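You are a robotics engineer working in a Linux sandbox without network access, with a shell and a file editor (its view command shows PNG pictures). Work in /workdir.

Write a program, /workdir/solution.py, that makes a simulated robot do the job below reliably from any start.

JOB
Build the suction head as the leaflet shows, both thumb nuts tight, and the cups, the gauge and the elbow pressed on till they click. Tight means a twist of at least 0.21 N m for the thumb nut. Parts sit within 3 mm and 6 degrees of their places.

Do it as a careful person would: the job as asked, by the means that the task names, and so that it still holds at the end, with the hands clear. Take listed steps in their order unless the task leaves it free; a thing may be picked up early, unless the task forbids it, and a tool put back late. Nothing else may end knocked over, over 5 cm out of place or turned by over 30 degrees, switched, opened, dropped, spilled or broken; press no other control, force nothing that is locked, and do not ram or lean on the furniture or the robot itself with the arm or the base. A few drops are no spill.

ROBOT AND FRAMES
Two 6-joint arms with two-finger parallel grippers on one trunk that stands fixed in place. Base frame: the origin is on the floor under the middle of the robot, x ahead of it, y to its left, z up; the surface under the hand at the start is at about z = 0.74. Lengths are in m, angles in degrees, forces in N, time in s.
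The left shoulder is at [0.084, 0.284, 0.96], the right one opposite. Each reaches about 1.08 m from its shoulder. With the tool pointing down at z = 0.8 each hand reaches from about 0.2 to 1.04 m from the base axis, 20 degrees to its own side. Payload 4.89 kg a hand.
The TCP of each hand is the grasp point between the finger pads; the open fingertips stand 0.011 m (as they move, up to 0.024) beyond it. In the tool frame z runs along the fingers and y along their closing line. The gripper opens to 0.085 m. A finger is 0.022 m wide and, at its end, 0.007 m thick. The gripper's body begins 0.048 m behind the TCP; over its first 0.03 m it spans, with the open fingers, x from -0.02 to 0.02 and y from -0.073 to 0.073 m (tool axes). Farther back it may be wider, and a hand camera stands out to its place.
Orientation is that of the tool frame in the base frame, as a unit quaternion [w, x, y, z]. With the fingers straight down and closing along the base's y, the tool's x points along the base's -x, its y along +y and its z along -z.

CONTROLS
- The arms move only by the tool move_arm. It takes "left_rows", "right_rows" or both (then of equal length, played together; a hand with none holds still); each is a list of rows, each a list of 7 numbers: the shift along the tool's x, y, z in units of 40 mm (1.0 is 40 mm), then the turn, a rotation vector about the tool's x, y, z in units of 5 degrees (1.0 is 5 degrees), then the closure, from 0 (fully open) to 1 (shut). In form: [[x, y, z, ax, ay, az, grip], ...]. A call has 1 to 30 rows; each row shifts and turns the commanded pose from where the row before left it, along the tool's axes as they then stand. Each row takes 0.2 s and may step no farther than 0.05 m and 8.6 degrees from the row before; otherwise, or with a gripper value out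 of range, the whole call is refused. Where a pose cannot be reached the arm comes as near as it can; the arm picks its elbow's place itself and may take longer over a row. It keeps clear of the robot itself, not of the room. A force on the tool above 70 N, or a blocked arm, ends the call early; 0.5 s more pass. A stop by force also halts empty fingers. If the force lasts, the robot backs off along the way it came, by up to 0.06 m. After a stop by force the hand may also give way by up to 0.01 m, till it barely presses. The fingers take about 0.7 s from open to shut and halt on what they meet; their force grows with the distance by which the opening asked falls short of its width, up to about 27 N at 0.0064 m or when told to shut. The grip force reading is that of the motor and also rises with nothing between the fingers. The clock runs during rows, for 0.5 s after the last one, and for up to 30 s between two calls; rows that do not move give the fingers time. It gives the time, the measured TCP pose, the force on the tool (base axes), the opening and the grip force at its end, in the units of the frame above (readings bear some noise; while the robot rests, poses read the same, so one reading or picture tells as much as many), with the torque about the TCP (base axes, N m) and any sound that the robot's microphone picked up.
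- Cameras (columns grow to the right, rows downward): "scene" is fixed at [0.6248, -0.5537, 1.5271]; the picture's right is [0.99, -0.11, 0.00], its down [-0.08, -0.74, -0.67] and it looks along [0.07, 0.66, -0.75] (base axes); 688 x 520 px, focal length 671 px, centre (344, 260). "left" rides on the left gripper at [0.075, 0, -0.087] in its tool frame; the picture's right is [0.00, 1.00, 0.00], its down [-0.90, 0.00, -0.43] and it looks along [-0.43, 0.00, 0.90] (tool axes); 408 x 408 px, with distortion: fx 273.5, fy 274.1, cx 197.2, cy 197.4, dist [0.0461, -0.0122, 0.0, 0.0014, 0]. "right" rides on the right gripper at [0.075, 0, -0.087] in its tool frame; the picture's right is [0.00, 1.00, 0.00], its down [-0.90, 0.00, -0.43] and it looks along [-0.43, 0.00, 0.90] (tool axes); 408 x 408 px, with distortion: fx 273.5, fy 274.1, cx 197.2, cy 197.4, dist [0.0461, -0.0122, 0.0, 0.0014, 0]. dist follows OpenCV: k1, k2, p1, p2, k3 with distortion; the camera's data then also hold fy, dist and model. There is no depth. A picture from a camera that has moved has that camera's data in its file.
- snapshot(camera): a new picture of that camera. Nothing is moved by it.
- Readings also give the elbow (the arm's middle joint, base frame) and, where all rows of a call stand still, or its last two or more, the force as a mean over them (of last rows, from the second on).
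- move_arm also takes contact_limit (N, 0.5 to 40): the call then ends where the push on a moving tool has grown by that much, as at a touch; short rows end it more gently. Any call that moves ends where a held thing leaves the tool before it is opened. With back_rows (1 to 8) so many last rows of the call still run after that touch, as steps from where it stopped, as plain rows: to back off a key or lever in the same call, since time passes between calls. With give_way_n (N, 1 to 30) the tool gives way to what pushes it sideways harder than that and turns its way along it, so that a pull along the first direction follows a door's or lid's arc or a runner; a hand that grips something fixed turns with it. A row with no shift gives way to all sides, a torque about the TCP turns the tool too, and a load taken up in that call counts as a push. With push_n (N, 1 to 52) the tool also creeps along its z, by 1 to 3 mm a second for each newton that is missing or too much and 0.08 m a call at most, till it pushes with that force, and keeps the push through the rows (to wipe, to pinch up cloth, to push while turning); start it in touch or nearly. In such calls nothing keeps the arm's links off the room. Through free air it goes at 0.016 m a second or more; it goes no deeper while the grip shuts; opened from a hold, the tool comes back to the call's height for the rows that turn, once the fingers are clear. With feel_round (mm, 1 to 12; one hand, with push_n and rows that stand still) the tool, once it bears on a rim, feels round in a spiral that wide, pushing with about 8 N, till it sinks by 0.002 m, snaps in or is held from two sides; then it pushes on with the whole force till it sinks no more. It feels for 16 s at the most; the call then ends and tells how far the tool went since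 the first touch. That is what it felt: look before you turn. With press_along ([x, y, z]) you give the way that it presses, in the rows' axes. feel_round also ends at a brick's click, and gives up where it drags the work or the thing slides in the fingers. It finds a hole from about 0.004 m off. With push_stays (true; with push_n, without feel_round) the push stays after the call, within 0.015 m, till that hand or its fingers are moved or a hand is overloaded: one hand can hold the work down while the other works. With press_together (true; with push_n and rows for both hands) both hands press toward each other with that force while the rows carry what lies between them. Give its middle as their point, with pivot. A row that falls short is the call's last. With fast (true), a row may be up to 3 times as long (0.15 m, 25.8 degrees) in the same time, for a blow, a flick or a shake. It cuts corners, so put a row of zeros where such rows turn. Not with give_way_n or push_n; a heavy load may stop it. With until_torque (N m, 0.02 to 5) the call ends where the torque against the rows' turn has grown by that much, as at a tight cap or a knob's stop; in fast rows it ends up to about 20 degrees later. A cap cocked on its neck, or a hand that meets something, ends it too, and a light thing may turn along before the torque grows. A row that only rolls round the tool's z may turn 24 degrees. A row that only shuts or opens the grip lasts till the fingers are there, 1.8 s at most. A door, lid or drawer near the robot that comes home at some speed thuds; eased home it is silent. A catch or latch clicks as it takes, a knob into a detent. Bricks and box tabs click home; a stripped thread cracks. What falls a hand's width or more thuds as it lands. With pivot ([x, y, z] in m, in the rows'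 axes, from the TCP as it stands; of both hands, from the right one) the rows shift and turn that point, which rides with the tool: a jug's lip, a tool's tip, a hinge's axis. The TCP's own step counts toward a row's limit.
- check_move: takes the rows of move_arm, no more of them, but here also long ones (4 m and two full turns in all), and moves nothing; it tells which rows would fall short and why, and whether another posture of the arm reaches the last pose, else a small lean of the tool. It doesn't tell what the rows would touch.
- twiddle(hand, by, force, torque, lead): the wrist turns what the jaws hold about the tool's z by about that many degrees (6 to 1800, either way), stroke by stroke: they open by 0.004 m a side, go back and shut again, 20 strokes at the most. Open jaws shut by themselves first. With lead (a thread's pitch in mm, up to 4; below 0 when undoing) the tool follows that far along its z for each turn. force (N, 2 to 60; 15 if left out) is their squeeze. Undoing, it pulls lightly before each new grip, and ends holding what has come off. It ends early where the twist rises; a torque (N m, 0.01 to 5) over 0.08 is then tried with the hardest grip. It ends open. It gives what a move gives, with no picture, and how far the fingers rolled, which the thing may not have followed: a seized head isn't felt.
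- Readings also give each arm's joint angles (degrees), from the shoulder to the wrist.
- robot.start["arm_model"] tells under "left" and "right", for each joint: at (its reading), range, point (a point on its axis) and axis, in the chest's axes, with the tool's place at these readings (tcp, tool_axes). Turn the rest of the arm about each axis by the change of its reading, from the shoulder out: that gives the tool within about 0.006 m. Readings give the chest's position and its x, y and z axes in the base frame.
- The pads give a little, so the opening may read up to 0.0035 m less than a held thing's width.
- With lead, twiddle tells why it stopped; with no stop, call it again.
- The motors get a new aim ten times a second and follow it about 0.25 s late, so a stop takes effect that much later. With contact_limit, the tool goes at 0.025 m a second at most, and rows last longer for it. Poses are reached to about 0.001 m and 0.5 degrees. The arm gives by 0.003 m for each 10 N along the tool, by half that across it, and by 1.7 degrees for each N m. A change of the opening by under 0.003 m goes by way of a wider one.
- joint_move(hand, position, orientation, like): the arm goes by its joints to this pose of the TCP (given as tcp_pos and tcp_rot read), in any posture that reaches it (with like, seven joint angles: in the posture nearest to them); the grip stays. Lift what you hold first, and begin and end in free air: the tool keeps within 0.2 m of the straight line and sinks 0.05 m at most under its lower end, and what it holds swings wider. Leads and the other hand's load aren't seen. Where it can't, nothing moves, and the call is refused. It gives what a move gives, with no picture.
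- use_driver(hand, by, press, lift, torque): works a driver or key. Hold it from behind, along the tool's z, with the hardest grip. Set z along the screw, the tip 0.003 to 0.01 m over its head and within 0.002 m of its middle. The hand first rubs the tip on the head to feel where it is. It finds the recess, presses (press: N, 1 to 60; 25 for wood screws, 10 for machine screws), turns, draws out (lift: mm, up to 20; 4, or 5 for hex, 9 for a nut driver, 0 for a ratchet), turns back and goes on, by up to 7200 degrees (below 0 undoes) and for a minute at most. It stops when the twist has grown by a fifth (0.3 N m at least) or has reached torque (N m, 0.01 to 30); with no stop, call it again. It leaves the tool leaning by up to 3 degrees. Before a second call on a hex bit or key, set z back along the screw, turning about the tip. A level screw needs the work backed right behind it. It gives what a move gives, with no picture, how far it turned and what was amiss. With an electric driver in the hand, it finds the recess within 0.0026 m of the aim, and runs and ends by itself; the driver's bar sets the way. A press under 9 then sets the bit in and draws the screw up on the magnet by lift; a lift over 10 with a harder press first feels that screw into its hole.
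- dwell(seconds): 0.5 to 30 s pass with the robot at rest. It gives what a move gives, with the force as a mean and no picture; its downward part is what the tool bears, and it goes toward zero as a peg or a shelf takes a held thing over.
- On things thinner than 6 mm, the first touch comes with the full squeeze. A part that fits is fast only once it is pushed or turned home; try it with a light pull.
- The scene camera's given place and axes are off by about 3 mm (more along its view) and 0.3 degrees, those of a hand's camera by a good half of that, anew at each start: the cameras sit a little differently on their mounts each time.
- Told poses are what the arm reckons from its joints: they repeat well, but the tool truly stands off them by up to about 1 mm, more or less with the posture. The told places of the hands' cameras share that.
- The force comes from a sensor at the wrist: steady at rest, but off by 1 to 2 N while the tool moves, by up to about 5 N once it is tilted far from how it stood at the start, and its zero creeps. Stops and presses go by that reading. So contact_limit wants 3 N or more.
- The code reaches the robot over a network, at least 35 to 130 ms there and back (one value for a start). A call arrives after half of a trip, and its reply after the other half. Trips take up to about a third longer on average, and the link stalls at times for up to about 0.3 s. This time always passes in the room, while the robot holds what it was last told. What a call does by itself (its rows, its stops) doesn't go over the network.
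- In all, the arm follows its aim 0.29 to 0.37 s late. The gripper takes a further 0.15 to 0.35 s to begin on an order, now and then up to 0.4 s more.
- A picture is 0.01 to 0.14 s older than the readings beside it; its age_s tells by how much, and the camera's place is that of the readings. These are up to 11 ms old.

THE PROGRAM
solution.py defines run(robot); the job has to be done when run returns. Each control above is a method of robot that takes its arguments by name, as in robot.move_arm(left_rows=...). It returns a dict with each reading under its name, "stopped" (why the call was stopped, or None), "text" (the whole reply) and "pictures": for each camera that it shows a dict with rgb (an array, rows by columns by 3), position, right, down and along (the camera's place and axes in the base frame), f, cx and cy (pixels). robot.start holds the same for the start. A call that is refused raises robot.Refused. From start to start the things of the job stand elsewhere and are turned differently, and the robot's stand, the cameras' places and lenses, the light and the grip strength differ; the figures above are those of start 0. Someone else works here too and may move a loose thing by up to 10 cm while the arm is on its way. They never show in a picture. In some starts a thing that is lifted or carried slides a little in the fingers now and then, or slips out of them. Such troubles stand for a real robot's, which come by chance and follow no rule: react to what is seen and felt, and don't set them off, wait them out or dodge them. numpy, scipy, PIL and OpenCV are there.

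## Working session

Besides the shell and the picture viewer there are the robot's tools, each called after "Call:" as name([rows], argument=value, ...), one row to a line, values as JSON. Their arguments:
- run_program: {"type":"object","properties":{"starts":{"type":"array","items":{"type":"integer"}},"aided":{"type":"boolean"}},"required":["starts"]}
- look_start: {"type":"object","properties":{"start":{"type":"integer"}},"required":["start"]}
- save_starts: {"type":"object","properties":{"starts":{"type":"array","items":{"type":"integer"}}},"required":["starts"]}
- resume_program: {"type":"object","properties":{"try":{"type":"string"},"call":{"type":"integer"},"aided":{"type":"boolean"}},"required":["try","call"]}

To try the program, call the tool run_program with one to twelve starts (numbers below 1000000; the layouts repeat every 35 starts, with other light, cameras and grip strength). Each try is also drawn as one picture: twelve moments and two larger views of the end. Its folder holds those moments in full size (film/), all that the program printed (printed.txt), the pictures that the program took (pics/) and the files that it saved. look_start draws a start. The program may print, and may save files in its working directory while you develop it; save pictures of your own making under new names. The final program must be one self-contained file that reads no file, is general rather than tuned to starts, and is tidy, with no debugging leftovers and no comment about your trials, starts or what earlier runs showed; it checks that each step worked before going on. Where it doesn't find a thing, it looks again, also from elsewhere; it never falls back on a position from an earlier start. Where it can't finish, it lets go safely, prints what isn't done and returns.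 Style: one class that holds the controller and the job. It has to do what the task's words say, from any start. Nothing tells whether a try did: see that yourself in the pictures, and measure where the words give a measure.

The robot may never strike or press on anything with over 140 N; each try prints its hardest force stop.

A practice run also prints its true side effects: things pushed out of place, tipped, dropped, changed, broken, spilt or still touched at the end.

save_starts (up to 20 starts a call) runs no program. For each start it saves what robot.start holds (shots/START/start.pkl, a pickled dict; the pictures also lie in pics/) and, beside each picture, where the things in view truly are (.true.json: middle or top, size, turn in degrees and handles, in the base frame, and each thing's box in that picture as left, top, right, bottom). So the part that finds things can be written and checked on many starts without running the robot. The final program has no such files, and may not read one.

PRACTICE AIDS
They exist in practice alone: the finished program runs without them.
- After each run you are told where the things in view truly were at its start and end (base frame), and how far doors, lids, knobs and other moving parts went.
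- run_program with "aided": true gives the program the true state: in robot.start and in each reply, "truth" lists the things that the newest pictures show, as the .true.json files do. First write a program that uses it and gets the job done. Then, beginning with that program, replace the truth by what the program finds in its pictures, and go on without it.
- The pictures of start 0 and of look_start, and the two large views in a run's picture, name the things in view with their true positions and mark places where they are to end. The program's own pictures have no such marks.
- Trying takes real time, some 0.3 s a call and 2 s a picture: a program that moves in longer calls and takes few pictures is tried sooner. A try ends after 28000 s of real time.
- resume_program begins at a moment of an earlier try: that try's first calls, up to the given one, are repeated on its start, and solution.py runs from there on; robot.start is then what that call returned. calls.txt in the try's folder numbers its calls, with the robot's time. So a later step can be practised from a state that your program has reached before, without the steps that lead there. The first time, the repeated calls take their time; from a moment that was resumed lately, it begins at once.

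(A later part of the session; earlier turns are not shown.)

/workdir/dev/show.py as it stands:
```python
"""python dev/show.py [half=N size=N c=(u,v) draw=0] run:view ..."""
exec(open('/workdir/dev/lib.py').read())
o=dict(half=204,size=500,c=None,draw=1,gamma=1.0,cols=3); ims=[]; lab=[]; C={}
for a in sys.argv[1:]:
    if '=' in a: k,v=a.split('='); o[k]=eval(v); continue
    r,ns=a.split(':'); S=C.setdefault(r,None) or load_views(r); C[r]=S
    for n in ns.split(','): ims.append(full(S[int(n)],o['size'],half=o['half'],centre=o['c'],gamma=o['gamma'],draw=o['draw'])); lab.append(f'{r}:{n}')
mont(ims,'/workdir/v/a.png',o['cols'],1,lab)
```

```bash
cd /workdir && wc -l src/* && cat src/60_job.py
```

```text
  226 src/10_geometry.py
  191 src/20_vision.py
  306 src/30_finding.py
  111 src/40_arms.py
  164 src/50_grasps.py
  705 src/60_job.py
 1703 total


# ---------------------------------------------------------------- the controller and the job

UNDER_CAMERA, AHEAD, ASLANT = (0.075, 0, 0.095), (0, 0, 0.075), (-0.04, 0, 0.065)
PITCH, SEATED, TIGHT = 1.25 * MM, 3 * MM, 0.3


class SuctionHeadBuilder:
    """Works with one hand at a time. A step that goes wrong raises RuntimeError and is redone."""

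    def __init__(self, robot):
        self.robot, self.reading = robot, robot.start
        self.closure, self.mounts = dict.fromkeys(SIDES, 0.0), {}
        for hand in SIDES:
            view = make_view(robot.start["pictures"][hand])
            self.mounts[hand] = chain(inverse(self.tool(hand)), (view.eye, view.axes))
        self.hand, self.held, self.begun, self.fastened = "left", None, False, False
        self.things, self.table = [], None
        self.surveys, self.outdated, self.failures = 0, True, 0

    # ------------------------------------------------------------ moving

    def tool(self, hand=None):
        hand = hand or self.hand
        return (np.array(self.reading[hand + "_tcp_pos"], float),
                Rotation.from_quat(np.roll(self.reading[hand + "_tcp_rot"], -1)).as_matrix())

    def roll(self, hand=None):
        return posture(hand or self.hand, self.tool(hand)).roll

    def gap(self, hand=None):
        return self.reading[(hand or self.hand) + "_finger_gap"]

    def downward(self):
        return (-self.tool()[1][2]).tolist()

    def load(self):
        return carry(self.held.hold, self.held.model.corners) if self.held else None

    def rows_along(self, hand, poses):
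        return [[*map(float, a[1].T @ (b[0] - a[0]) / 0.04), *map(float, turn_vector(a[1].T @ b[1]) / 5),
                 self.closure[hand]] for a, b in zip([self.tool(hand)] + poses, poses)]

    def listen(self, reply):
        """Notes the snap of a part that clicks home, and the pop of one that comes off again."""
        for line in reply["text"].splitlines():
            for sound in re.findall("snap|click|pop", line) if line.startswith("heard") else ():
                self.fastened = sound != "pop"

    def play(self, rows, **options):
        """Runs rows, given by hand. Tells whether the stop that the options ask for came."""
        for start in range(0, len(rows[self.hand]), 30):
            self.reading = self.robot.move_arm(
                **{hand + "_rows": own[start:start + 30] for hand, own in rows.items()}, **options)
            self.listen(self.reading)
            if self.held and self.gap() < self.held.width / 2:
                kind, self.held, self.outdated = self.held.kind, None, True
                raise RuntimeError(f"the {kind} slipped out of the fingers")
            if self.reading["stopped"]:
                if not options:
                    raise RuntimeError(self.reading["stopped"])
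                return True
        return False

    def follow(self, poses, **options):
        return self.play({self.hand: self.rows_along(self.hand, poses)}, **options)

    def stand(self, rows, **options):
        return self.follow([self.tool()] * rows, **options)

    def shift(self, by, step=0.02, **options):
        """Moves in a straight line by whole millimetres, which are the steps that the arm takes."""
        by, count = np.round(by, 3), int(length(by) / step) + 1
        return self.follow([shifted(self.tool(), by * (k + 1) / count) for k in range(count)], **options)

    def set_opening(self, gap):
        self.closure[self.hand] = float(np.clip(1 - gap / WIDE_OPEN, 0, 1))

    def travel(self, goal):
        """Goes up no higher than needed, across, and straight down to the pose."""
        hand, start, points = self.hand, self.tool(), obstacle_points(self.things)
        gap = WIDE_OPEN * (1 - self.closure[hand]) or self.gap()
        for level in np.arange(min(start[0][2], goal[0][2]), 1.25, 0.02):
            a, b = (in_reach(hand, shifted(end, max(0, level - end[0][2]) * Z)) for end in (start, goal))
            if all(clearance(hand, pose, gap, points, self.load()) > 12 * MM
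                   for pose in [a] + way_between(hand, a, b, 0.5)[::-1]):
                break
        else:
            raise RuntimeError("there is no free way for the hand")
        legs = [way_between(hand, *leg) + [leg[1]] for leg in ((start, a), (a, b), (b, goal))
                if leg[0] is a or length(leg[1][0] - leg[0][0]) > 1e-4]
        self.follow(sum(legs, []))
        for last in (False, True):
            miss = chain(inverse(self.tool()), goal)
            if length(miss[0]) < 2.5 * MM and length(turn_vector(miss[1])) < 1.2:
                return
            if last or length(miss[0]) > 0.03:
                raise RuntimeError("the hand did not get to its pose")
            self.follow(way_between(hand, self.tool(), goal))

    def rise(self, by):
        self.follow(way_between(self.hand, self.tool(), in_reach(self.hand, shifted(self.tool(), by * Z)), 0.4))

    def use(self, hand):
        """Takes the other hand out of the way, unless it is there already."""
        for other in SIDES.keys() - {hand}:
            aside = tool_pose(other, np.array([0.36, 0.5 * SIDES[other], 1.0]), -Z, 0)
            if length(self.tool(other)[0] - aside[0]) > 0.02:
                self.hand = other
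                self.travel(aside)
        self.hand = hand or self.hand

    # ------------------------------------------------------------ looking

    def picture(self, hand=None):
        hand = hand or self.hand
        reply = self.robot.snapshot(camera=hand)
        self.listen(reply)
        view = make_view(reply["pictures"][hand])
        view.hand, view.tool, view.colours = hand, self.tool(hand), colours(view)
        view.eye, view.axes = chain(view.tool, self.mounts[hand])
        return knowing(view, [Record(kind="hand", model=hand_shape(round(self.gap(hand) / MM)), pose=view.tool)])

    def past_load(self, view):
        """The view with what its own hand holds drawn in."""
        if self.held and view.hand == self.hand:
            return knowing(view, [Record(kind="load", model=self.held.model, pose=chain(view.tool, self.held.hold))])
        return view

    def look_at(self, point, spot=AHEAD, roll=None):
        """Takes a picture with the point at about this spot of the tool frame."""
        if not self.held:
            self.set_opening(WIDE_OPEN)
        pose = viewpoint(self.hand, point, spot, self.roll() if roll is None else roll,
                         self.gap() if self.held else WIDE_OPEN, obstacle_points(self.things), self.load())
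        if pose is None:
            raise RuntimeError("there is no place to look from")
        self.travel(pose)
        return self.past_load(self.picture())

    def the(self, kind):
        return next((thing for thing in self.things if thing.kind == kind), None)

    def all_but(self, *left_out):
        return [thing for thing in self.things if not any(thing is other for other in left_out)]

    def loose(self, kind=None):
        return [thing for thing in self.things
                if thing.kind in PARTS and thing.seat is None and kind in (None, thing.kind)]

    def note(self, kind, pose):
        """Keeps the pose of a large thing, and of all that sits on the manifold."""
        if self.the(kind):
            self.the(kind).pose = pose
        else:
            self.things.append(thing_at(kind, pose))
        for thing in self.things:
            if thing.seat:
                thing.pose = chain(self.the("manifold").pose, thing.seat)

    def sweep(self):
        """Takes pictures of the whole table with both hands, each time from other places and sides."""
        ahead, spin = [(0, 0), (0.06, 60), (0.03, -60), (-0.03, 0)][self.surveys % 4]
        self.surveys += 1
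        lanes = np.array([0.17, 0, -0.17]) * -SIDES[self.hand]
        self.rise(max(0, 1.0 - self.tool()[0][2]))
        views = []
        for x, lane in [(0.56, lane) for lane in lanes] + [(0.8, lane) for lane in lanes[::-1]]:
            ways = {}
            for hand, side in SIDES.items():
                y = lane + 0.25 * side
                goal = np.array([x + ahead, y, 0.99]), turn(X, 85 * y * abs(y)) @ turn(Z, spin) @ FINGERS_DOWN
                ways[hand] = way_between(hand, self.tool(hand), in_reach(hand, goal))
            count = max(map(len, ways.values())) + 1
            self.play({hand: self.rows_along(hand, way + way[-1:] * (count - len(way)))
                       for hand, way in ways.items()})
            views += [self.past_load(self.picture(hand)) for hand in SIDES]
        return views

    def note_table(self, views):
        """Keeps the table's edges, and the wall that stands a little beyond the left one."""
        self.table = find_table(views)
        left = min(-(offset + 0.8 * x) / y for x, y, offset in self.table if y > 0)
        self.note("wall", (np.array([0, left, TABLE]), EYE))

    def note_large(self, views):
        for kind in ("leaflet", "plate", "rack", "manifold"):
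            pose, known = find_large(kind, views), self.the(kind)
            near = known and nearest_views(views, known.pose[0], 6)
            if near:
                kept = fit_pose(known.model, known.pose, near, SLIDING)
                if support(known.model, kept, near) > (0.85 * support(known.model, pose, near) if pose else 0.3):
                    pose = kept
            if pose:
                self.note(kind, pose)
            elif kind == "manifold":
                raise RuntimeError("the manifold is not to be seen")

    def calibrate(self, hand, far_views):
        """Measures how the hand's camera sits, from views of the manifold at several rolls."""
        self.use(hand)
        manifold = self.the("manifold")
        views = [self.look_at(manifold.pose[0], (0.01, 0, 0.105), roll) for roll in (-110, 0, 110)]
        pose = max(manifold.pose, (manifold.pose[0], manifold.pose[1] @ turn(Z, 180)), key=lambda option: sum(
            slide_search(manifold.model, option, [view], 12 * MM)[0] for view in views))
        views += nearest_views([view for view in far_views if view.hand == hand], pose[0], 1)
        mount, pose = fit_mount(manifold.model, pose, views)
        view = remounted(views[0], mount)
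        self.mounts[hand] = chain(inverse(view.tool), (view.eye, view.axes))
        self.note("manifold", pose)

    def survey(self):
        """Finds everything anew that is not yet on the manifold."""
        views = self.sweep()
        if not self.the("rest"):
            self.note_table(views)
            self.note_large(views)
            for hand in ("right", "left"):
                self.calibrate(hand, views)
            for view in views:
                view.eye, view.axes = chain(view.tool, self.mounts[view.hand])
        self.note_large(views)
        before, self.things = self.loose(), self.all_but(*self.loose())
        missing = [kind for kind, _ in LEAFLET]
        for thing in self.things + [self.held]:
            if thing and thing.kind in missing:
                missing.remove(thing.kind)
        bar = "bar" in missing and find_bar([knowing(view, self.things) for view in views], self.table)
        if bar:
            self.note("bar", bar)
            if not self.the("rest"):
                self.note("rest", shifted(bar, (TABLE - bar[0][2]) * Z))
        parts = find_parts(views, self.table, np.array([0.75, 0, 0]), 0.39, 0.72, self.things)
        for thing in sorted(parts, key=lambda thing: -thing.merit):
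            if thing.kind in missing:
                missing.remove(thing.kind)
            elif thing.merit < 0.33:
                continue
            self.things.append(thing)
        self.things += [hidden for hidden in before if hidden.kind in missing and hidden.kind != "bar" and all(
            length(middle_of(hidden) - middle_of(thing)) > 24 * MM for thing in self.loose())]
        self.outdated = False

    def refit(self, board, views):
        """Measures the manifold or the rack again."""
        views = [knowing(view, self.all_but(board, self.the("leaflet"), self.the("wall"))) for view in views]
        pose = fit_pose(board.model, board.pose, views, SLIDING)
        if support(board.model, pose, views) < 0.55:
            tries = [slide_search(board.model, (board.pose[0], turn(Z, yaw) @ board.pose[1]), views, 14 * MM)
                     for yaw in range(-8, 9)]
            moved = fit_pose(board.model, max(tries, key=first)[1], views, SLIDING)
            if support(board.model, moved, views) > support(board.model, pose, views) + 0.12:
                pose = moved
        if support(board.model, pose, views) < 0.36:
            self.outdated = True
            raise RuntimeError(f"the {board.kind} is not where it was")
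        self.note(board.kind, pose)

    def examine(self, known):
        """Looks closely at where a part should be: from two sides and, while in doubt, from more.

        Gives the part that lies there, or None.
        """
        point, roll = middle_of(known), wrap(self.roll() + 70 * min(self.failures, 1))

        def at_point(things):
            near = [(length(middle_of(thing) - point), thing) for thing in things if thing.kind != "bar"]
            return [thing for distance, thing in sorted(near, key=first) if distance < 24 * MM]

        others, views = self.all_but(*at_point(self.loose())), [self.look_at(point, UNDER_CAMERA, roll)]
        for spot, spin in ((AHEAD, 0), (ASLANT, 50), (ASLANT, 130)):
            views.append(self.look_at(point, spot, roll - np.copysign(spin, roll)))
            for board in (self.the("manifold"), self.the("rack")):
                if board and ground_height([board], point) > TABLE:
                    self.refit(board, views)
            found = find_parts(views, self.table, point * [1, 1, 0], 0.05, 0.05, others, [known])
            thing = next(iter(at_point(found)), None)
            if thing and thing.merit > 0.53 - 0.04 * len(views):
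                break
        self.things = others + found
        return thing

    def examine_bar(self):
        bar = self.the("bar")
        views = [knowing(self.look_at(middle_of(bar), np.add(spot, 0.04 * Z)), self.all_but(bar, self.the("rest")))
                 for spot in (UNDER_CAMERA, AHEAD)]
        bar.pose = settle_bar(slide_search(bar.model, bar.pose, views, 8 * MM)[1], views)
        return bar if support(bar.model, bar.pose, views) > 0.36 else None

    def measure_hold(self, view, ways, slides=(0,)):
        """Measures how the part sits between the fingers, free to differ in the given ways.

        A stubby part that fits badly like that may have tipped about the line between the pads.
        """
        model, pose, across = self.held.model, chain(view.tool, self.held.hold), view.tool[1][:, 1]
        middle = carry(pose, model.middle)

        def best_fit(guesses, free):
            fits = [fit_pose(model, guess, [view], free) for guess in guesses]
< truncated lines 308-407 >
...p:
                self.pick(thing, grasp)
                if not self.lift():
                    self.release()
                    raise RuntimeError(f"the {kind} is held down")
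                return target
            hemmed_in = thing
        else:
            if hemmed_in:
                self.draw_out(hemmed_in)
                raise RuntimeError(f"the {kind} had to be drawn into the open")
        self.outdated = True
        raise RuntimeError(f"no {kind} is where it was last seen")

    def draw_out(self, thing):
        """Sets the shut fingers on a part that they can't close round, and slides it into the open."""
        hand, tool, way = best_drag(thing, obstacle_points(self.all_but(thing)), self.table, self.failures)
        self.use(hand)
        self.set_opening(2 * MM)
        self.travel(shifted(tool, 15 * MM * Z))
        if self.shift(-19 * MM * Z, 2 * MM, contact_limit=3):
            self.shift(way, 2 * MM, push_n=4, press_along=self.downward())
            thing.pose = shifted(thing.pose, 0.7 * way)
        self.rise(0.04)

    def pick(self, thing, grasp):
        """Closes the fingers on a part, after a last look from just above it."""
        self.use(grasp.hand)
        corners = carry(thing.pose, thing.model.corners)
        above = corners[:, 2].max() - carry(grasp.pose, grasp.grip.point)[2] + 22 * MM
        self.set_opening(grasp.opening)
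        self.travel(shifted(grasp.tool, above * Z))
        views = [knowing(self.picture(), self.all_but(thing))]
        pose = fit_pose(thing.model, grasp.pose, views, freedoms([X, Y]))
        if presence(thing.kind, pose, views) < 0.25:
            raise RuntimeError(f"the {thing.kind} has been moved")
        tool = shifted(grasp.tool, pose[0] - grasp.pose[0])
        if self.shift(tool[0] - self.tool()[0], 4 * MM, contact_limit=7):
            if self.tool()[0][2] > tool[0][2] + 2 * MM:
                raise RuntimeError(f"the fingers met something on their way to the {thing.kind}")
        self.set_opening(0)
        self.stand(1)
        if abs(self.gap() - grasp.grip.width + MM) > 3.5 * MM:
            raise RuntimeError(f"the fingers did not get a good hold of the {thing.kind}")
        hold = chain(inverse(self.tool()), pose)
        point, axes = carry(hold, grasp.grip.point) * [1, 0, 1], hold[1]
        if thing.kind in ("elbow", "bar"):
            axes = turn_onto(axes @ grasp.grip.axes[:, 1], Y) @ axes
        else:
            axes = turn_onto(axes[:, 2], axes[:, 2] * [1, 0, 1]) @ axes
        self.things = self.all_but(thing)
        self.held = Record(kind=thing.kind, model=thing.model, width=grasp.grip.width,
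                           hold=(point - axes @ grasp.grip.point, axes))
        turns = [Z, grasp.pose[1][:, 0]] if thing.kind == "bar" else []
        self.measure_hold(knowing(self.picture(), self.things), freedoms([X, Y], turns))

    def lift(self, step=5 * MM):
        """Lifts the part with a light pull. Tells whether it came; if not, it is set back."""
        start = self.tool()[0]
        if self.shift(22 * MM * Z, step, contact_limit=8 if self.held.kind in CLICKING else 4.5):
            self.shift(start - self.tool()[0], 2 * MM, contact_limit=10)
            return False
        return True

    def held_pose(self):
        return chain(self.tool(), self.held.hold)

    def release(self):
        """Opens the fingers a little and lifts them clear. Gives the part as it was left."""
        thing, width, self.held = thing_at(self.held.kind, self.held_pose()), self.held.width, None
        self.things.append(thing)
        self.set_opening(width + 8 * MM)
        self.stand(1)
        top = carry(thing.pose, thing.model.corners)[:, 2].max()
        self.rise(top + 35 * MM - self.tool()[0][2])
        return thing

    def lower(self, goal, step=2 * MM, limit=5):
        """Lowers the part to just under the goal, or till it touches. Gives its height over it."""
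        self.shift(goal[0] - MM * Z - self.held_pose()[0], step, contact_limit=limit)
        return self.held_pose()[0][2] - goal[0][2]

    def line_up(self, board, place, height):
        """Brings the part over a place on a board, by a picture that shows them both."""
        def tool_at(above):
            return chain(shifted(chain(board.pose, place), above * Z), inverse(self.held.hold))

        self.travel(tool_at(height + 16 * MM))
        view = self.picture()
        self.measure_hold(view, freedoms([Z, view.tool[1][:, 1]], [Z] * (self.held.kind == "bar")), (0, 5, -5, 10, -10))
        self.refit(board, [self.past_load(view)])
        aim, tool = tool_at(height + 9 * MM), self.tool()
        half_degrees = np.round(2 * turn_vector(aim[1] @ tool[1].T))
        aim = aim[0], turn(half_degrees, length(half_degrees) / 2) @ tool[1]
        self.follow(way_between(self.hand, tool, aim))
        self.shift(chain(board.pose, place)[0] + (height + 4 * MM) * Z - self.held_pose()[0])

    def insert(self, board, place, slide):
        """Slides the part into or onto its place, feeling for the way in if it lands on the rim."""
        self.line_up(board, place, slide)
        goal = chain(board.pose, place)
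        deep = {"nut": 9.5 * MM, "cup": 7 * MM}.get(self.held.kind, 6 * MM)
        height = self.lower(goal)
        for _ in range(3):
            if height < deep or self.fastened:
                return
            self.stand(2, push_n=8, feel_round=4, press_along=self.downward())
            before, height = height, self.held_pose()[0][2] - goal[0][2]
            if height > before - 1.5 * MM:
                break
            if height > deep:
                height = self.lower(shifted(self.held_pose(), -height * Z))
        if height > deep and not self.fastened:
            raise RuntimeError(f"the {self.held.kind} did not go in")

    def fasten(self, seat):
        """Screws a nut down; presses any other part, till it clicks."""
        if self.held.kind == "nut":
            self.screw_down(seat)
        for force in (12, 25):
            if not self.fastened:
                self.stand(8, push_n=force, press_along=self.downward())

    def deliver(self, target):
        """Takes the part in the hand to the target, and leaves it there."""
        held = self.held
        _, pose = best_placing(self.hand, held.hold, held.width, target, obstacle_points(self.things), self.roll())
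        if pose is None:
            raise RuntimeError(f"the {held.kind} can not be put down as it is held")
        if target.board:
            self.begun, self.fastened = bool(target.seat), False
            self.insert(target.board, chain(inverse(target.board.pose), pose), target.slide)
        else:
            self.travel(chain(shifted(pose, 20 * MM * Z), inverse(held.hold)))
            if self.lower(pose, limit=4) > 12 * MM:
                self.outdated = True
                raise RuntimeError("something lies where a part was to be put down")
        if target.seat and held.kind in FASTENED:
            self.fasten(target.seat)
        self.release()

    def arc(self, centre, step, most=360):
        """Poses that take the hand clockwise round an upright axis, as far as it can go."""
        tool, points, poses = self.tool(), obstacle_points(self.things), []
        spare = 0.7 * MM if step < 0 else -0.7 * MM
        for degrees in np.arange(1, most // abs(step) + 1) * step:
            spin = turn(-Z, degrees)
            pose = centre + spin @ (tool[0] - centre), spin @ tool[1]
            if not reaches(self.hand, pose, 0, 2 * spare) or clearance(self.hand, pose, 0.036, points) < spare:
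                break
            poses.append(pose)
        return poses

    def twist(self):
        """The wrist's moment about the upright through the nut."""
        force, moment = (np.array(self.reading[self.hand + name]) for name in ("_wrist_force", "_moment"))
        return (moment + np.cross(-15 * MM * self.tool()[1][:, 2], force))[2]

    def screw_down(self, seat):
        """Turns the nut in the hand down its stud, stroke by stroke, till the wrist feels it tight."""
        held, self.held, manifold = self.held, None, self.the("manifold")
        snug = tight = False
        to_go = min(chain(self.tool(), held.hold)[0][2] - chain(manifold.pose, seat)[0][2], 7.5 * MM) / PITCH * 360
        while not tight:
            if to_go < -900:
                raise RuntimeError("the nut did not come tight")
            self.set_opening(held.width + 9 * MM)
            self.stand(1)
            back = self.arc(chain(manifold.pose, seat)[0], -20, 60 if snug else 360) or [self.tool()]
            self.follow(back + back[-1:], fast=True)
            self.refit(manifold, [self.picture()])
            centre = chain(manifold.pose, seat)[0]
            nut = centre + max(0, to_go - 120) / 360 * PITCH * Z
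            self.shift(nut - chain(self.tool(), held.hold)[0])
            idle = self.twist()
            self.set_opening(0)
            self.stand(1)
            if abs(self.gap() - held.width) > 4 * MM:
                raise RuntimeError("the nut is not between the fingers")
            step = 2 if snug else 20 if to_go > 250 else 6
            stroke = self.arc(centre, step, {2: 60, 20: to_go - 200, 6: 360}[step])
            if not stroke:
                raise RuntimeError("the hand has no room to turn the nut")
            if snug:
                tight, snug = self.tighten(centre, idle, len(stroke)), False
            else:
                snug = self.follow(stroke, fast=step > 8, until_torque=0.1)
            to_go -= step * (1 if snug else len(stroke))
        self.held, self.fastened = held, True

    def tighten(self, centre, idle, steps):
        """Turns on by small steps. Tells whether the twist read as tight after two in a row."""
        twists = [0]
        for _ in range(steps):
            self.follow(self.arc(centre, 1, 2) or [self.tool()])
            twists.append(self.twist() - idle)
            if min(twists[-2:]) > TIGHT or twists[-1] > 1.4 * TIGHT:
                return True
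        return False

    def inspect(self, kind, seat):
        """Looks at a seat. Gives the part that is on it, all the way down or not, or None."""
        manifold, views = self.the("manifold"), []
        thing = thing_at(kind, chain(manifold.pose, seat))
        presumed = [other for other in self.loose() if length((other.pose[0] - thing.pose[0])[:2]) < 10 * MM]
        others = self.all_but(*presumed)
        self.things.append(thing)
        for spin in (0, 70, 70):
            roll = self.roll() - np.copysign(spin, self.roll())
            views.append(self.look_at(middle_of(thing), roll=roll))
            self.refit(manifold, views)
            goal, clear = chain(manifold.pose, seat), [knowing(view, others) for view in views]
            fits = [fit_pose(thing.model, shifted(goal, z * MM * Z), clear, freedoms([Z, views[0].tool[1][:, 1]]))
                    for z in range(0, PARTS[kind].slide + 3, 4)]
            thing.merit, pose = max(((presence(kind, fit, clear), fit) for fit in fits), key=first)
            settled = len(views) == 3 or length(pose[0] - goal[0]) < SEATED
            if settled and thing.merit > 0.4 - 0.04 * len(views):
                thing.pose, self.things = pose, others + [thing]
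                return thing
        self.things, self.outdated = others, self.outdated or bool(presumed)
        return None

    # ------------------------------------------------------------ the job

    def advance(self, kind, seat):
        """Makes the next move toward having a part on this seat. Tells whether it is there."""
        if self.outdated:
            self.survey()
        if self.held:
            self.deliver(self.target_for_load(seat))
            return False
        thing = self.begun and self.inspect(kind, seat)
        if self.begun and not thing:
            self.begun = False
            raise RuntimeError(f"the {kind} is not on its seat")
        if not thing:
            self.deliver(self.fetch(kind, seat))
            return False
        goal = chain(self.the("manifold").pose, seat)
        if length(thing.pose[0] - goal[0]) < SEATED and (self.fastened or kind not in FASTENED):
            thing.seat, thing.pose = seat, goal
            return True
        self.failures += 1
        grasp = self.grasp_for(thing, self.seat_target(kind, seat))
        if grasp is None:
            raise RuntimeError(f"the {kind} is not down on its seat and can not be taken")
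        self.pick(thing, grasp)
        self.fastened = False
        if kind in CLICKING:
            self.fasten(seat)
        if self.fastened or not self.lift(MM):
            self.fasten(seat)
            self.release()
        return False

    def install(self, kind, seat):
        """Gets one part to its seat, by as many moves as that takes."""
        self.failures, self.begun, self.fastened = 0, False, False
        for _ in range(24):
            try:
                if self.advance(kind, seat):
                    return True
            except (RuntimeError, self.robot.Refused) as trouble:
                print(f"Trying again: {trouble}.")
                self.failures += 1
                self.back_off()
            if self.failures > 10:
                break
        return False

    def target_for_load(self, seat):
        """Where to go with a part that is still in the hand after something went wrong."""
        thing, points = thing_at(self.held.kind, self.held_pose()), obstacle_points(self.things)
        targets = [self.upright_target(thing), self.table_target(thing, [thing.pose[1]])]
        if seat and (self.failures % 3 or thing.kind == "bar"):
            targets.insert(0, self.seat_target(thing.kind, seat))
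        return next((target for target in targets
                     if best_placing(self.hand, self.held.hold, self.held.width, target, points, 0)[1]), targets[-1])

    def back_off(self):
        """Gets the hand up into free air without pulling anything along."""
        try:
            if not self.held:
                self.set_opening(self.gap() + 8 * MM)
                self.stand(1)
            elif self.tool()[0][2] < TABLE + 0.14 and not self.lift(2 * MM):
                self.release()
            self.rise(max(0, TABLE + 0.17 - self.tool()[0][2]))
        except (RuntimeError, self.robot.Refused) as trouble:
            print(f"While backing off: {trouble}.")

    def build(self):
        for done, (kind, seat) in enumerate(LEAFLET):
            if not self.install(kind, seat):
                print("Not done:", ", ".join(kind for kind, _ in LEAFLET[done:]))
                break
        try:
            if self.held:
                self.deliver(self.target_for_load(None))
            self.use(None)
        except (RuntimeError, self.robot.Refused) as trouble:
            print(f"While clearing the hands: {trouble}.")


def run(robot):
    SuctionHeadBuilder(robot).build()
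```

```bash
cd /workdir && sed -n 300,410p src/60_job.py
```

```text
            fits = [fit_pose(model, guess, [view], free) for guess in guesses]
            return max(((support(model, fit, [view]) - 5 * length(carry(fit, model.middle) - middle), fit)
                        for fit in fits), key=first)

        merit, best = best_fit([shifted(pose, -slide * MM * Z) for slide in slides], ways)
        if merit < 0.42 and self.held.kind not in ("stem", "bar"):
            tips, aside = [turn(across, a) for a in range(-90, 91, 15)], unit(np.cross(across, middle - view.eye))
            other, tipped = best_fit([(middle + k * MM * aside + tip @ (pose[0] - middle), tip @ pose[1])
                                      for tip in tips for k in range(-8, 9, 4)], freedoms([across, aside], [across]))
            if other > max(0.44, merit + 0.14):
                merit, best = other, tipped
        if merit > 0.25:
            self.held.hold = chain(inverse(view.tool), best)

    # ------------------------------------------------------------ planning

    @staticmethod
    def target(poses, board=None, slide=0, lean=60, care=1, seat=None, leads_on=lambda pose: True):
        return Record(poses=poses, board=board, slide=slide, lean=lean, care=care, seat=seat, leads_on=leads_on)

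    def seat_target(self, kind, seat):
        manifold = self.the("manifold")
        return self.target([(0, chain(manifold.pose, (seat[0], seat[1] @ spin))) for spin in same_looking(kind)],
                           manifold, PARTS[kind].slide * MM, lean=35, care=3, seat=seat)

    def table_target(self, thing, attitudes, **more):
        spots = free_spots(obstacle_points(self.all_but(thing)), self.table)
        turned = [turn(Z, yaw) @ attitude for attitude in attitudes for yaw in range(0, 360, 20)]
        return self.target([(0.2 * k, (spot - axes @ thing.model.middle * [1, 1, 0]
                                       - (thing.model.corners @ axes[2]).min() * Z, axes))
                            for k, spot in enumerate(spots) for axes in turned], **more)

    def upright_target(self, thing):
        """Where a part can stand between two grasps: on the table, or in a free hole of the rack."""
        rack = self.the("rack")
        if not (PARTS[thing.kind].spigot and rack):
            return self.table_target(thing, [EYE])
        holes = [carry(rack.pose, np.array([x, y, 6]) * MM) for x, y in RACK_HOLES]
        others = obstacle_points([other for other in self.loose() if other is not thing])
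        return self.target([(0, (hole, turn(Z, yaw))) for hole in holes for yaw in range(0, 360, 15)
                            if length((others - hole)[:, :2]).min(initial=1) > 22 * MM], rack, 12 * MM, lean=55, care=1.5)

    def lying_target(self, thing):
        """Where a part can lie on its side such that the next grasp can stand it up."""
        upright, known = self.upright_target(thing), {}

        def leads_on(pose):
            if id(pose) not in known:
                known[id(pose)] = self.grasp_for(thing, upright, pose) is not None
            return known[id(pose)]

        axis, tilt = X if thing.kind == "elbow" else Y, 95 if thing.kind == "stem" else 90
        return self.table_target(thing, [turn(axis, tilt), turn(axis, -tilt)], leads_on=leads_on)

    def grasp_for(self, thing, target, pose=None):
        others, imagined = self.all_but(thing), thing_at(thing.kind, pose or thing.pose)
        corners = carry(imagined.pose, thing.model.corners)
        below = [other for other in others if middle_of(other)[2] < middle_of(imagined)[2] or other.kind != "bar"]
        ground = min(ground_height(below, corners).max(), corners[:, 2].min() + MM)
        if not target.poses:
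            return None
        return best_grasp(imagined, max(ground, TABLE), target, obstacle_points(others),
                          {hand: self.roll(hand) for hand in SIDES}, 0.4 * self.failures)

    def next_move(self, thing, seat):
        """The grasp and target that get a part to its seat or, failing that, a step nearer."""
        to_seat = self.seat_target(thing.kind, seat)
        direct, standing = self.grasp_for(thing, to_seat), tilt_of(thing.pose) < 30
        over_seat = to_seat.poses[0][1][0] + 0.09 * Z
        plain = PARTS[thing.kind].spigot or not any(
            reaches(hand, tool_pose(hand, over_seat, -Z, 0)) for hand in SIDES)
        if direct and (direct.lean < 11 or thing.kind == "bar" or (standing and (plain or self.failures > 2))):
            return direct, to_seat
        steps = [self.upright_target]
        if not standing:
            steps += [self.lying_target, lambda thing: self.table_target(
                thing, [thing.pose[1] @ spin for spin in same_looking(thing.kind)[:1]])]
        for step in steps:
            target = step(thing)
            grasp = self.grasp_for(thing, target)
            if grasp:
                return grasp, target
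        return direct, to_seat

    def hand_for(self, point):
        """The working hand if it reaches the point with ease, else the nearer one."""
        away = {hand: length((point - shoulder)[:2]) for hand, shoulder in SHOULDERS.items()}
        return self.hand if away[self.hand] < 0.9 else min(away, key=away.get)

    # ------------------------------------------------------------ handling parts

    def fetch(self, kind, seat):
        """Picks up a part of this kind. Gives the target that it is to be taken to."""
        place, hemmed_in = carry(self.the("manifold").pose, seat[0]), None
        for known in sorted(self.loose(kind), key=lambda thing: length(middle_of(thing) - place)):
            self.use(self.hand_for(middle_of(known)))
            thing = self.examine_bar() if kind == "bar" else self.examine(known)
            if thing is None or thing.kind != kind:
                break
            grasp, target = self.next_move(thing, seat)
            if grasp:
                self.pick(thing, grasp)
                if not self.lift():
                    self.release()
                    raise RuntimeError(f"the {kind} is held down")
                return target
            hemmed_in = thing
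        else:
            if hemmed_in:
                self.draw_out(hemmed_in)
                raise RuntimeError(f"the {kind} had to be drawn into the open")
```

```bash
cd /workdir && ls runs | tail -14; cat dev/debug.py; grep -n "14cup\|STEP" runs/021_start46/log.txt | head -30
```

```text
019_start7
020_start39
021_start46
021_start47
021_start48
021_start50
021_start51
021_start54
021_start58
021_start59
021_start60
021_start61
021_start74
021_start76


# ======== dev-only instrumentation
import pickle, time, traceback, zlib
np.set_printoptions(precision=4, suppress=True, linewidth=200, legacy="1.25")
_LOG = open("log.txt", "w", buffering=1); _SHOTS = open("views.pkl", "wb"); _N = [0]; _T0 = time.time()
_B = SuctionHeadBuilder
def _log(self, *a): print(f"[{_CALLS[0]} t{self.reading['t']:.0f} r{time.time()-_T0:.0f}]", *a, file=_LOG)
_CALLS = [0]
def _desc(t): return f"{t.kind}({t.merit:.2f} {np.round(middle_of(t),4)} tilt{tilt_of(t.pose):.0f})"
def _wrap(name, before=None, after=None):
    f = getattr(_B, name)
    def g(self, *a, **k):
        c = before(self, *a, **k) if before else None
        r = f(self, *a, **k)
        if after: after(self, r, c, *a, **k)
        return r
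    setattr(_B, name, g)
def _state(self):
    return dict(things=[(t.kind, t.pose, t.seat, t.merit) for t in self.things], table=self.table, mounts=dict(self.mounts), hand=self.hand,
                closure=dict(self.closure), held=self.held and {k: v for k, v in vars(self.held).items() if k != "model"}, call=_CALLS[0])
def _pic(self, v, c, hand=None):
    pickle.dump(dict(n=_N[0], rgb=zlib.compress(v.rgb.astype(np.uint8).tobytes(), 1), shape=v.rgb.shape, lens=v.lens, dist=v.dist, cam=v.hand, tool=v.tool,
                     gap=self.gap(v.hand), state=_state(self), truth=_TRUTH[0]), _SHOTS); _SHOTS.flush(); _N[0] += 1
_TRUTH = [None]
_wrap("picture", after=_pic)
_wrap("survey", after=lambda s, r, c: _log(s, "SURVEY v%d" % _N[0], " ".join(f"{t.kind}:{t.merit:.2f}" + (f"/{tilt_of(t.pose):.0f}" if tilt_of(t.pose) > 1 else "") for t in s.things if t.kind in PARTS and not t.seat), _desc(s.the("manifold"))))
_wrap("calibrate", lambda s, h, v: s.mounts[h], lambda s, r, c, h, v: _log(s, "mount", h, s.mounts[h][0] / MM, "moved", (s.mounts[h][0] - c[0]) / MM, turn_vector(s.mounts[h][1] @ c[1].T).round(2), s.the("manifold").pose[0]))
_wrap("examine", lambda s, p: list(s.things), lambda s, r, c, p: _log(s, " examine v%d" % _N[0], s.hand, r and _desc(r), r and ((middle_of(r) - middle_of(p)) / MM).round(1), "new:", [_desc(t) for t in s.things if t is not r and not any(t is o for o in c)]))
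_wrap("examine_bar", after=lambda s, r, c: _log(s, " examine bar v%d" % _N[0], r and _desc(r), round(_SUP[0], 2)))
_wrap("next_move", after=lambda s, r, c, t, seat: _log(s, " move", r[0] and f"{r[0].hand} cost {r[0].cost:.2f} lean {lean_of(r[0].tool[1]):.0f}->{r[0].lean:.0f} open {r[0].opening:.3f}", "to", "seat" if r[1].seat else "rack" if r[1].board else "table"))
_LK = []; _SUP = [0]; _support = support
def support(*a):
    _SUP[0] = _support(*a); _LK.append((_SUP[0] * (a[0] is not SHAPES['manifold']), a[1])); return _SUP[0]
def _mh(s, r, c, view, *a, **k):
    p = chain(view.tool, s.held.hold)
    _log(s, "  hold v%d" % (_N[0] - 1), "d", ((s.held.hold[0] - c[0]) / MM).round(2), turn_vector(s.held.hold[1] @ c[1].T).round(1), "sup %.2f gap %.1f" % (_support(s.held.model, p, [view]), s.gap() / MM))
_wrap("measure_hold", lambda s, *a, **k: s.held.hold, _mh)
_wrap("refit", lambda s, b, v: b.pose, lambda s, r, c, b, v: _log(s, "  refit v%d" % (_N[0] - 1), b.kind, ((b.pose[0] - c[0]) / MM).round(2)[:2], round(turn_vector(b.pose[1] @ c[1].T)[2], 2), "sup %.2f" % _SUP[0]))
_wrap("line_up", after=lambda s, r, c, b, p, h: _log(s, "  lined", ((s.held_pose()[0] - chain(b.pose, p)[0]) / MM).round(2), turn_vector(s.held_pose()[1] @ chain(b.pose, p)[1].T).round(2)))
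_wrap("lower", after=lambda s, r, c, g, *a, **k: _log(s, "  lowered", ((s.held_pose()[0] - g[0]) / MM).round(2), s.reading[s.hand + "_wrist_force"], "stop" if s.reading["stopped"] else ""))
_wrap("inspect", lambda *a: _N[0], lambda s, r, c, kind, seat: _log(s, " INSPECT v%d+%d" % (c, _N[0] - c), kind, r and "%.2f" % r.merit, r and ((r.pose[0] - chain(s.the("manifold").pose, seat)[0]) / MM).round(1), s.fastened))
_presence = presence; _PR = [0]
def presence(*a):
    _PR[0] = _presence(*a); return _PR[0]
_wrap("pick", after=lambda s, r, c, t, g: _log(s, "  picked pres %.2f" % _PR[0], ((s.tool()[0] - g.tool[0]) / MM).round(1)))
_wrap("lift", after=lambda s, r, c, *a: r or _log(s, "  lift held down"))
def _pl(s, r, c, rows, **o):
    heard = [l for l in s.reading["text"].splitlines() if l.startswith("heard")]
    if heard or set(o) - {"contact_limit", "fast", "until_torque"} or ("until_torque" in o and r):
        _log(s, "   play", {k: v for k, v in o.items() if k not in ("press_along", "pivot")}, "went", ((s.tool()[0] - c[0]) / MM).round(1), "F", s.reading[s.hand + "_wrist_force"], "M", s.reading[s.hand + "_moment"][2], (s.reading["stopped"] or "")[:110], heard)
_wrap("play", lambda s, *a, **k: s.tool(), _pl)
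_TW = []
_wrap("twist", after=lambda s, r, c: _TW.append(round(r, 2)))
_wrap("tighten", lambda *a: _TW.clear(), lambda s, r, c, ce, idle, n: _log(s, "  tighten", r, "idle %.2f" % idle, _TW))
def _bo(s):
    _log(s, "TROUBLE v%d pres%.2f" % (_N[0], _PR[0]), traceback.format_exc().strip().splitlines()[-1], [l.split(" in ")[-1] for l in traceback.format_exc().splitlines() if "File" in l and not l.endswith(" g")])
_wrap("back_off", _bo)
def _inst(s, kind, seat):
    k = [i for i, x in enumerate(LEAFLET) if x[1] is seat][0]
    _log(s, "== STEP", k, kind); pickle.dump(_state(s), open(f"state{k}.pkl", "wb"))
    if k >= DEV.get("stop", 99): raise SystemExit
_wrap("install", _inst)
class _R:
    def __init__(s, r): s.r = r; s.start = r.start; s.Refused = r.Refused
    def __getattr__(s, n):
        def f(**k):
            _CALLS[0] += 1
            if time.time() - _T0 > DEV.get("limit", 5000): raise SystemExit
            r = getattr(s.r, n)(**k)
            if n == "snapshot": _TRUTH[0] = r.get("truth")
            return r
        return f
def run(robot):
    robot = _R(robot)
    try:
        if "state" in DEV:
            st = pickle.loads(DEV["state"]); _CALLS[0] = st["call"]
            robot.start = dict(robot.dwell(seconds=0.5), pictures={h: robot.snapshot(camera=h)["pictures"][h] for h in SIDES})
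            b = _B(robot); b.outdated = False; b.table, b.mounts, b.hand, b.closure = st["table"], st["mounts"], st["hand"], st["closure"]
            for kind, pose, seat, merit in st["things"]:
                t = thing_at(kind, pose); t.seat = seat; t.merit = merit; b.things.append(t)
            inst = _B.install
            _B.install = lambda s, kind, seat: [i for i, x in enumerate(LEAFLET) if x[1] is seat][0] < DEV["step"] or inst(s, kind, seat)
        else:
            b = _B(robot)
            if "only" in DEV:
                inst = _B.install
                _B.install = lambda s, kind, seat: [i for i, x in enumerate(LEAFLET) if x[1] is seat][0] not in DEV["only"] or inst(s, kind, seat)
        (experiment if "experiment" in globals() else _B.build)(b)
        _log(b, "END")
    except SystemExit: print("dev stop", file=_LOG)
    except Exception: print(traceback.format_exc(), file=_LOG)
1:[0 t0 r0] == STEP 0 stem
16:[54 t110 r322] == STEP 1 stem
28:[73 t136 r346] == STEP 2 stem
40:[92 t163 r369] == STEP 3 stem
52:[111 t189 r392] == STEP 4 sleeve
63:[131 t221 r425] == STEP 5 sleeve
74:[151 t252 r456] == STEP 6 sleeve
85:[173 t294 r494] == STEP 7 sleeve
96:[194 t328 r530] == STEP 8 bar
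107:[214 t363 r555] == STEP 9 nut
129:[300 t520 r705] == STEP 10 nut
152:[384 t681 r900] == STEP 11 cup
164:[404 t713 r923] == STEP 12 cup
176:[424 t744 r944] == STEP 13 cup
188:[444 t770 r965] == STEP 14 cup
```

```bash
cd /workdir && sed -n 176,275p runs/021_start46/log.txt | cut -c1-230
```

```text
[424 t744 r944] == STEP 13 cup
[429 t749 r948]  examine v116 right cup(0.67 [ 0.6876 -0.3128  0.76  ] tilt0) [ 0.4 -0.4  0. ] new: []
[429 t749 r949]  move right cost 0.04 lean 0->0 open 0.042 to seat
[434 t756 r953]   hold v117 d [-0.16 -0.07 -0.  ] [0. 0. 0.] sup 0.65 gap 27.2
[434 t756 r953]   picked pres 0.70 [-0.7  0.4 -0.3]
[437 t762 r958]   hold v118 d [-0.   -0.27  0.32] [ 0. -0. -0.] sup 0.58 gap 27.2
[437 t762 r958]   refit v118 manifold [ 0.14 -0.13] 0.11 sup 0.70
[439 t764 r959]   lined [-0.06  0.34 14.08] [ 0.02 -0.1   0.31]
[440 t766 r961]    play {'contact_limit': 5} went [  0.3  -0.7 -14.6] F [0.6, -2.1, 2.5] M 0.0  ['heard: snap']
[440 t766 r961]   lowered [ 0.25 -0.49 -0.52] [0.6, -2.1, 2.5] 
[444 t770 r965]   refit v119 manifold [0.21 0.05] 0.05 sup 0.68
[444 t770 r965]  INSPECT v119+1 cup 0.76 [ 0.  -0.1 -0. ] True
[444 t770 r965] == STEP 14 cup
[448 t776 r969]  examine v122 right cup(0.54 [ 0.7602 -0.3952  0.752 ] tilt0) [0.4 0.3 0. ] new: []
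[448 t776 r970]  move right cost 0.04 lean 0->0 open 0.042 to seat
[452 t783 r973] TROUBLE v123 pres0.67 RuntimeError: the fingers did not get a good hold of the cup ['install', 'advance', 'fetch', 'pick']
[462 t799 r989]  examine v127 right None None new: ['cup(0.51 [ 0.8148 -0.427   0.752 ] tilt180)']
[462 t799 r989] TROUBLE v127 pres0.67 RuntimeError: no cup is where it was last seen ['install', 'advance', 'fetch']
[483 t820 r1051] SURVEY v139 gauge:0.56/54 sleeve:0.42/90 elbow:0.42/90 cup:0.38/180 manifold(1.00 [0.6129 0.0461 0.7745] tilt0)
[490 t863 r1071]  examine v142 right cup(0.44 [ 0.8154 -0.4267  0.752 ] tilt180) [ 0.8 -0.4  0. ] new: []
[490 t863 r1073]  move right cost 4.67 lean 50->40 open 0.039 to table
[495 t872 r1079]   hold v143 d [ 0.37 -0.   -0.44] [ 0. -0. -0.] sup 0.51 gap 25.6
[495 t872 r1079]   picked pres 0.57 [ 0.7 -0.2 -0.4]
[498 t883 r1085]   lowered [ 0.56 -0.41  0.69] [-0.8, 0.1, 2.4] stop
[504 t890 r1091]  examine v146 right cup(0.48 [ 0.5846 -0.0837  0.7511] tilt67) [ 4.  -3.3 -3.7] new: []
[504 t890 r1091]  move right cost 2.90 lean 34->35 open 0.042 to table
[509 t898 r1097]   hold v147 d [-4.32 -0.27 -3.5 ] [  0. -15.   0.] sup 0.74 gap 28.0
[509 t898 r1097]   picked pres 0.51 [0.3 0.3 0.1]
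[512 t908 r1102]   lowered [ 0.06 -0.2   1.7 ] [-0.3, 0.0, 2.2] stop
[518 t914 r1108]  examine v150 right cup(0.53 [ 0.5794 -0.0771  0.7531] tilt10) [-0.7  3.2 -0.6] new: []
[518 t914 r1108]  move left cost 0.20 lean 10->0 open 0.042 to seat
[524 t928 r1114]   hold v151 d [0.27 0.4  0.01] [-0. -0.  0.] sup 0.55 gap 27.2
[524 t928 r1114]   picked pres 0.66 [1.3 1.  1. ]
[527 t933 r1118]   hold v152 d [-0.   -0.36 -0.16] [0. 0. 0.] sup 0.63 gap 27.2
[527 t933 r1118]   refit v152 manifold [ 0.38 -0.13] 0.11 sup 0.65
[529 t935 r1119]   lined [-0.12 -0.31 13.99] [-0.1   0.26  0.06]
[530 t937 r1121]   lowered [ 0.38 -0.61 10.59] [-0.1, 0.3, 1.6] stop
[531 t947 r1136]    play {'push_n': 8, 'feel_round': 4} went [-2.5  1.1 -9.9] F [0.0, -0.1, 1.7] M -0.01 stopped in row 2 (left hand): it sank and bears again, or is held from two sides; the commanded pose is now th []
[532 t950 r1139]    play {'push_n': 12} went [ 0.7 -0.8 -0.4] F [-1.4, -0.3, 11.0] M 0.01  []
[533 t952 r1143]    play {'push_n': 25} went [ 1.6 -0.4 -0.7] F [-2.6, -0.7, 25.2] M 0.01  []
[537 t957 r1147]   refit v153 manifold [-0.15  0.14] -0.16 sup 0.69
[537 t957 r1147]  INSPECT v153+1 cup 0.77 [-0.1 -1.3 -0.5] False
[542 t970 r1154]    play {} went [-0.3 -0.2  0.3] F [-1.6, -0.8, 1.1] M 0.0  ['heard: snap']
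[543 t970 r1155]   hold v155 d [-0.06 -0.36 -0.  ] [-0.  0. -0.] sup 0.54 gap 26.7
[543 t970 r1155]   picked pres 0.72 [-0.8  0.6  0.4]
[544 t973 r1158]    play {'push_n': 12} went [ 0.   0.1 -0.1] F [-2.3, -1.7, 11.3] M 0.0  []
[545 t975 r1161]    play {'push_n': 25} went [ 0.9  0.7 -0.2] F [-3.6, -1.9, 23.1] M -0.01  []
[547 t977 r1164]   lift held down
[548 t980 r1167]    play {'push_n': 12} went [-0.1  0.2 -0.1] F [-2.5, -1.6, 11.4] M -0.02  []
[549 t982 r1170]    play {'push_n': 25} went [ 0.3  0.5 -0.2] F [-2.4, -2.5, 25.6] M 0.0  []
[553 t987 r1173]   refit v156 manifold [-1.23  0.4 ] -0.14 sup 0.67
[553 t987 r1173]  INSPECT v156+1 cup 0.69 [ 0.7  0.3 -2.7] False
[560 t1002 r1181]   hold v158 d [-0.   -0.33  0.  ] [-0.  0.  0.] sup 0.55 gap 26.7
[560 t1002 r1181]   picked pres 0.61 [ 2.2 -2.   0.3]
[561 t1004 r1184]    play {'push_n': 12} went [ 0.5 -0.3 -0.1] F [-1.5, 1.6, 12.0] M 0.01  []
[562 t1007 r1186]    play {'push_n': 25} went [ 0.4 -0.2  0.1] F [-3.1, 2.4, 25.2] M 0.01  []
[564 t1009 r1189]   lift held down
[565 t1011 r1192]    play {'push_n': 12} went [ 0.1 -0.1 -0.1] F [-0.2, 0.4, 11.5] M 0.0  []
[566 t1014 r1195]    play {'push_n': 25} went [ 0.9 -0.2  0.1] F [-2.9, 2.2, 25.4] M 0.0  []
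[570 t1018 r1198]   refit v159 manifold [ 1.89 -0.68] 0.18 sup 0.72
[570 t1018 r1198]  INSPECT v159+1 cup 0.66 [ 0.1  0.1 -1. ] False
[576 t1030 r1205]   hold v161 d [-0.09  0.01 -0.  ] [-0. -0. -0.] sup 0.55 gap 27.6
[576 t1030 r1205]   picked pres 0.59 [-0.9  0.7  0.3]
[577 t1033 r1208]    play {'push_n': 12} went [ 0.3  0.2 -0.1] F [-1.7, -1.7, 11.7] M 0.0  []
[578 t1035 r1211]    play {'push_n': 25} went [ 1.   0.5 -0.3] F [-3.4, -1.6, 25.8] M 0.0  []
[580 t1037 r1213]   lift held down
[581 t1040 r1216]    play {'push_n': 12} went [ 0.2  0.2 -0.1] F [-1.2, -1.3, 11.5] M 0.0  []
[582 t1042 r1219]    play {'push_n': 25} went [0.3 0.  0. ] F [-3.1, -1.0, 23.8] M 0.0  []
[586 t1047 r1222]   refit v162 manifold [-0.9   0.52] -0.02 sup 0.75
[586 t1047 r1222]  INSPECT v162+1 cup 0.73 [ 0.   0.  -0.2] False
[593 t1060 r1230]   hold v164 d [ 0.15 -0.26 -0.  ] [ 0. -0.  0.] sup 0.63 gap 26.7
[593 t1060 r1230]   picked pres 0.79 [ 1.1 -0.6 -0.7]
[594 t1063 r1233]    play {'push_n': 12} went [ 0.4 -0.4 -0.1] F [-2.1, 1.5, 12.1] M 0.02  []
[595 t1065 r1235]    play {'push_n': 25} went [ 0.1 -0.4 -0.3] F [-3.4, 2.1, 25.2] M 0.02  []
[597 t1067 r1238]   lift held down
[598 t1070 r1241]    play {'push_n': 12} went [ 0.7 -0.2 -0.4] F [-1.7, 1.3, 12.1] M 0.01  []
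[599 t1072 r1244]    play {'push_n': 25} went [ 0.  -0.2 -0.1] F [-2.2, 1.0, 25.3] M 0.01  []
[603 t1077 r1248]   refit v165 manifold [ 0.22 -0.15] 0.01 sup 0.77
[603 t1077 r1248]  INSPECT v165+1 cup 0.82 [0.4 0.2 0.7] False
[608 t1083 r1252]   hold v167 d [ 0.54 -0.44 -0.05] [-0. -0.  0.] sup 0.55 gap 26.7
[608 t1083 r1252]   picked pres 0.60 [0.2 0.2 0.2]
[609 t1086 r1255]    play {'push_n': 12} went [ 0.4 -0.3 -0.1] F [-2.0, 1.2, 11.9] M 0.02  []
[610 t1088 r1258]    play {'push_n': 25} went [ 0.6 -0.1  0.1] F [-3.4, 2.1, 25.1] M 0.01  []
[612 t1090 r1261]   lift held down
[613 t1093 r1264]    play {'push_n': 12} went [ 0.4 -0.4  0. ] F [-1.5, 1.4, 12.1] M 0.01  []
[614 t1095 r1267]    play {'push_n': 25} went [ 0.5 -0.3 -0.1] F [-2.5, 1.4, 25.4] M 0.0  []
[618 t1100 r1271]   refit v168 manifold [ 0.69 -0.19] 0.06 sup 0.74
[618 t1100 r1271]  INSPECT v168+1 cup 0.71 [ 0.2  0.3 -0.3] False
[623 t1106 r1275]   hold v170 d [ 0.01 -0.27  0.  ] [-0.  0. -0.] sup 0.66 gap 26.7
[623 t1106 r1275]   picked pres 0.74 [ 0.3  0.  -0.5]
[624 t1109 r1278]    play {'push_n': 12} went [ 0.5 -0.4 -0.1] F [-2.4, 1.7, 11.7] M 0.01  []
[625 t1111 r1282]    play {'push_n': 25} went [-0.1 -0.5  0.2] F [-3.4, 2.1, 23.2] M 0.0  []
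[627 t1113 r1284]   lift held down
[628 t1116 r1287]    play {'push_n': 12} went [ 0.5 -0.3 -0.1] F [-2.3, 1.4, 14.1] M 0.0  []
[629 t1118 r1290]    play {'push_n': 25} went [ 0.2 -0.4 -0.1] F [-2.2, 1.5, 23.8] M 0.0  []
[633 t1123 r1293]   refit v171 manifold [-0.37  0.22] -0.17 sup 0.76
[633 t1123 r1293]  INSPECT v171+1 cup 0.81 [0.1 0.1 0.6] False
[638 t1130 r1299]   hold v173 d [-0.19  0.03 -0.02] [-0.  0.  0.] sup 0.67 gap 26.7
[638 t1130 r1299]   picked pres 0.66 [-1.1 -0.   1.6]
[639 t1133 r1302]    play {'push_n': 12} went [ 0.3 -0.2 -0.3] F [-2.2, 1.3, 11.7] M 0.0  []
```

```bash
cd /workdir && ls runs/021_start46 | head -40; sed -n '446,456p;540,550p' runs/021_start46/calls.txt | cut -c1-330; python dev/show.py size=400 cols=4 021_start46:120,121,122,123
```

```text
calls.txt
film
film.png
log.txt
pics
printed.txt
solution.py
state0.pkl
state1.pkl
state10.pkl
state11.pkl
state12.pkl
state13.pkl
state14.pkl
state2.pkl
state3.pkl
state4.pkl
state5.pkl
state6.pkl
state7.pkl
state8.pkl
state9.pkl
views.pkl
446 774.1 s snapshot
447 775.5 s move_arm
448 775.5 s snapshot
449 778.1 s move_arm
450 778.2 s snapshot
451 780.4 s move_arm
452 782.7 s move_arm
453 784.0 s move_arm
454 786.4 s move_arm
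455 789.2 s move_arm
456 789.2 s snapshot
540 966.4 s snapshot
541 968.5 s move_arm
542 970.5 s move_arm
543 970.6 s snapshot
544 973.0 s move_arm
545 975.4 s move_arm
546 976.5 s move_arm
547 977.4 s move_arm
548 979.8 s move_arm
549 982.1 s move_arm
550 983.9 s move_arm
```

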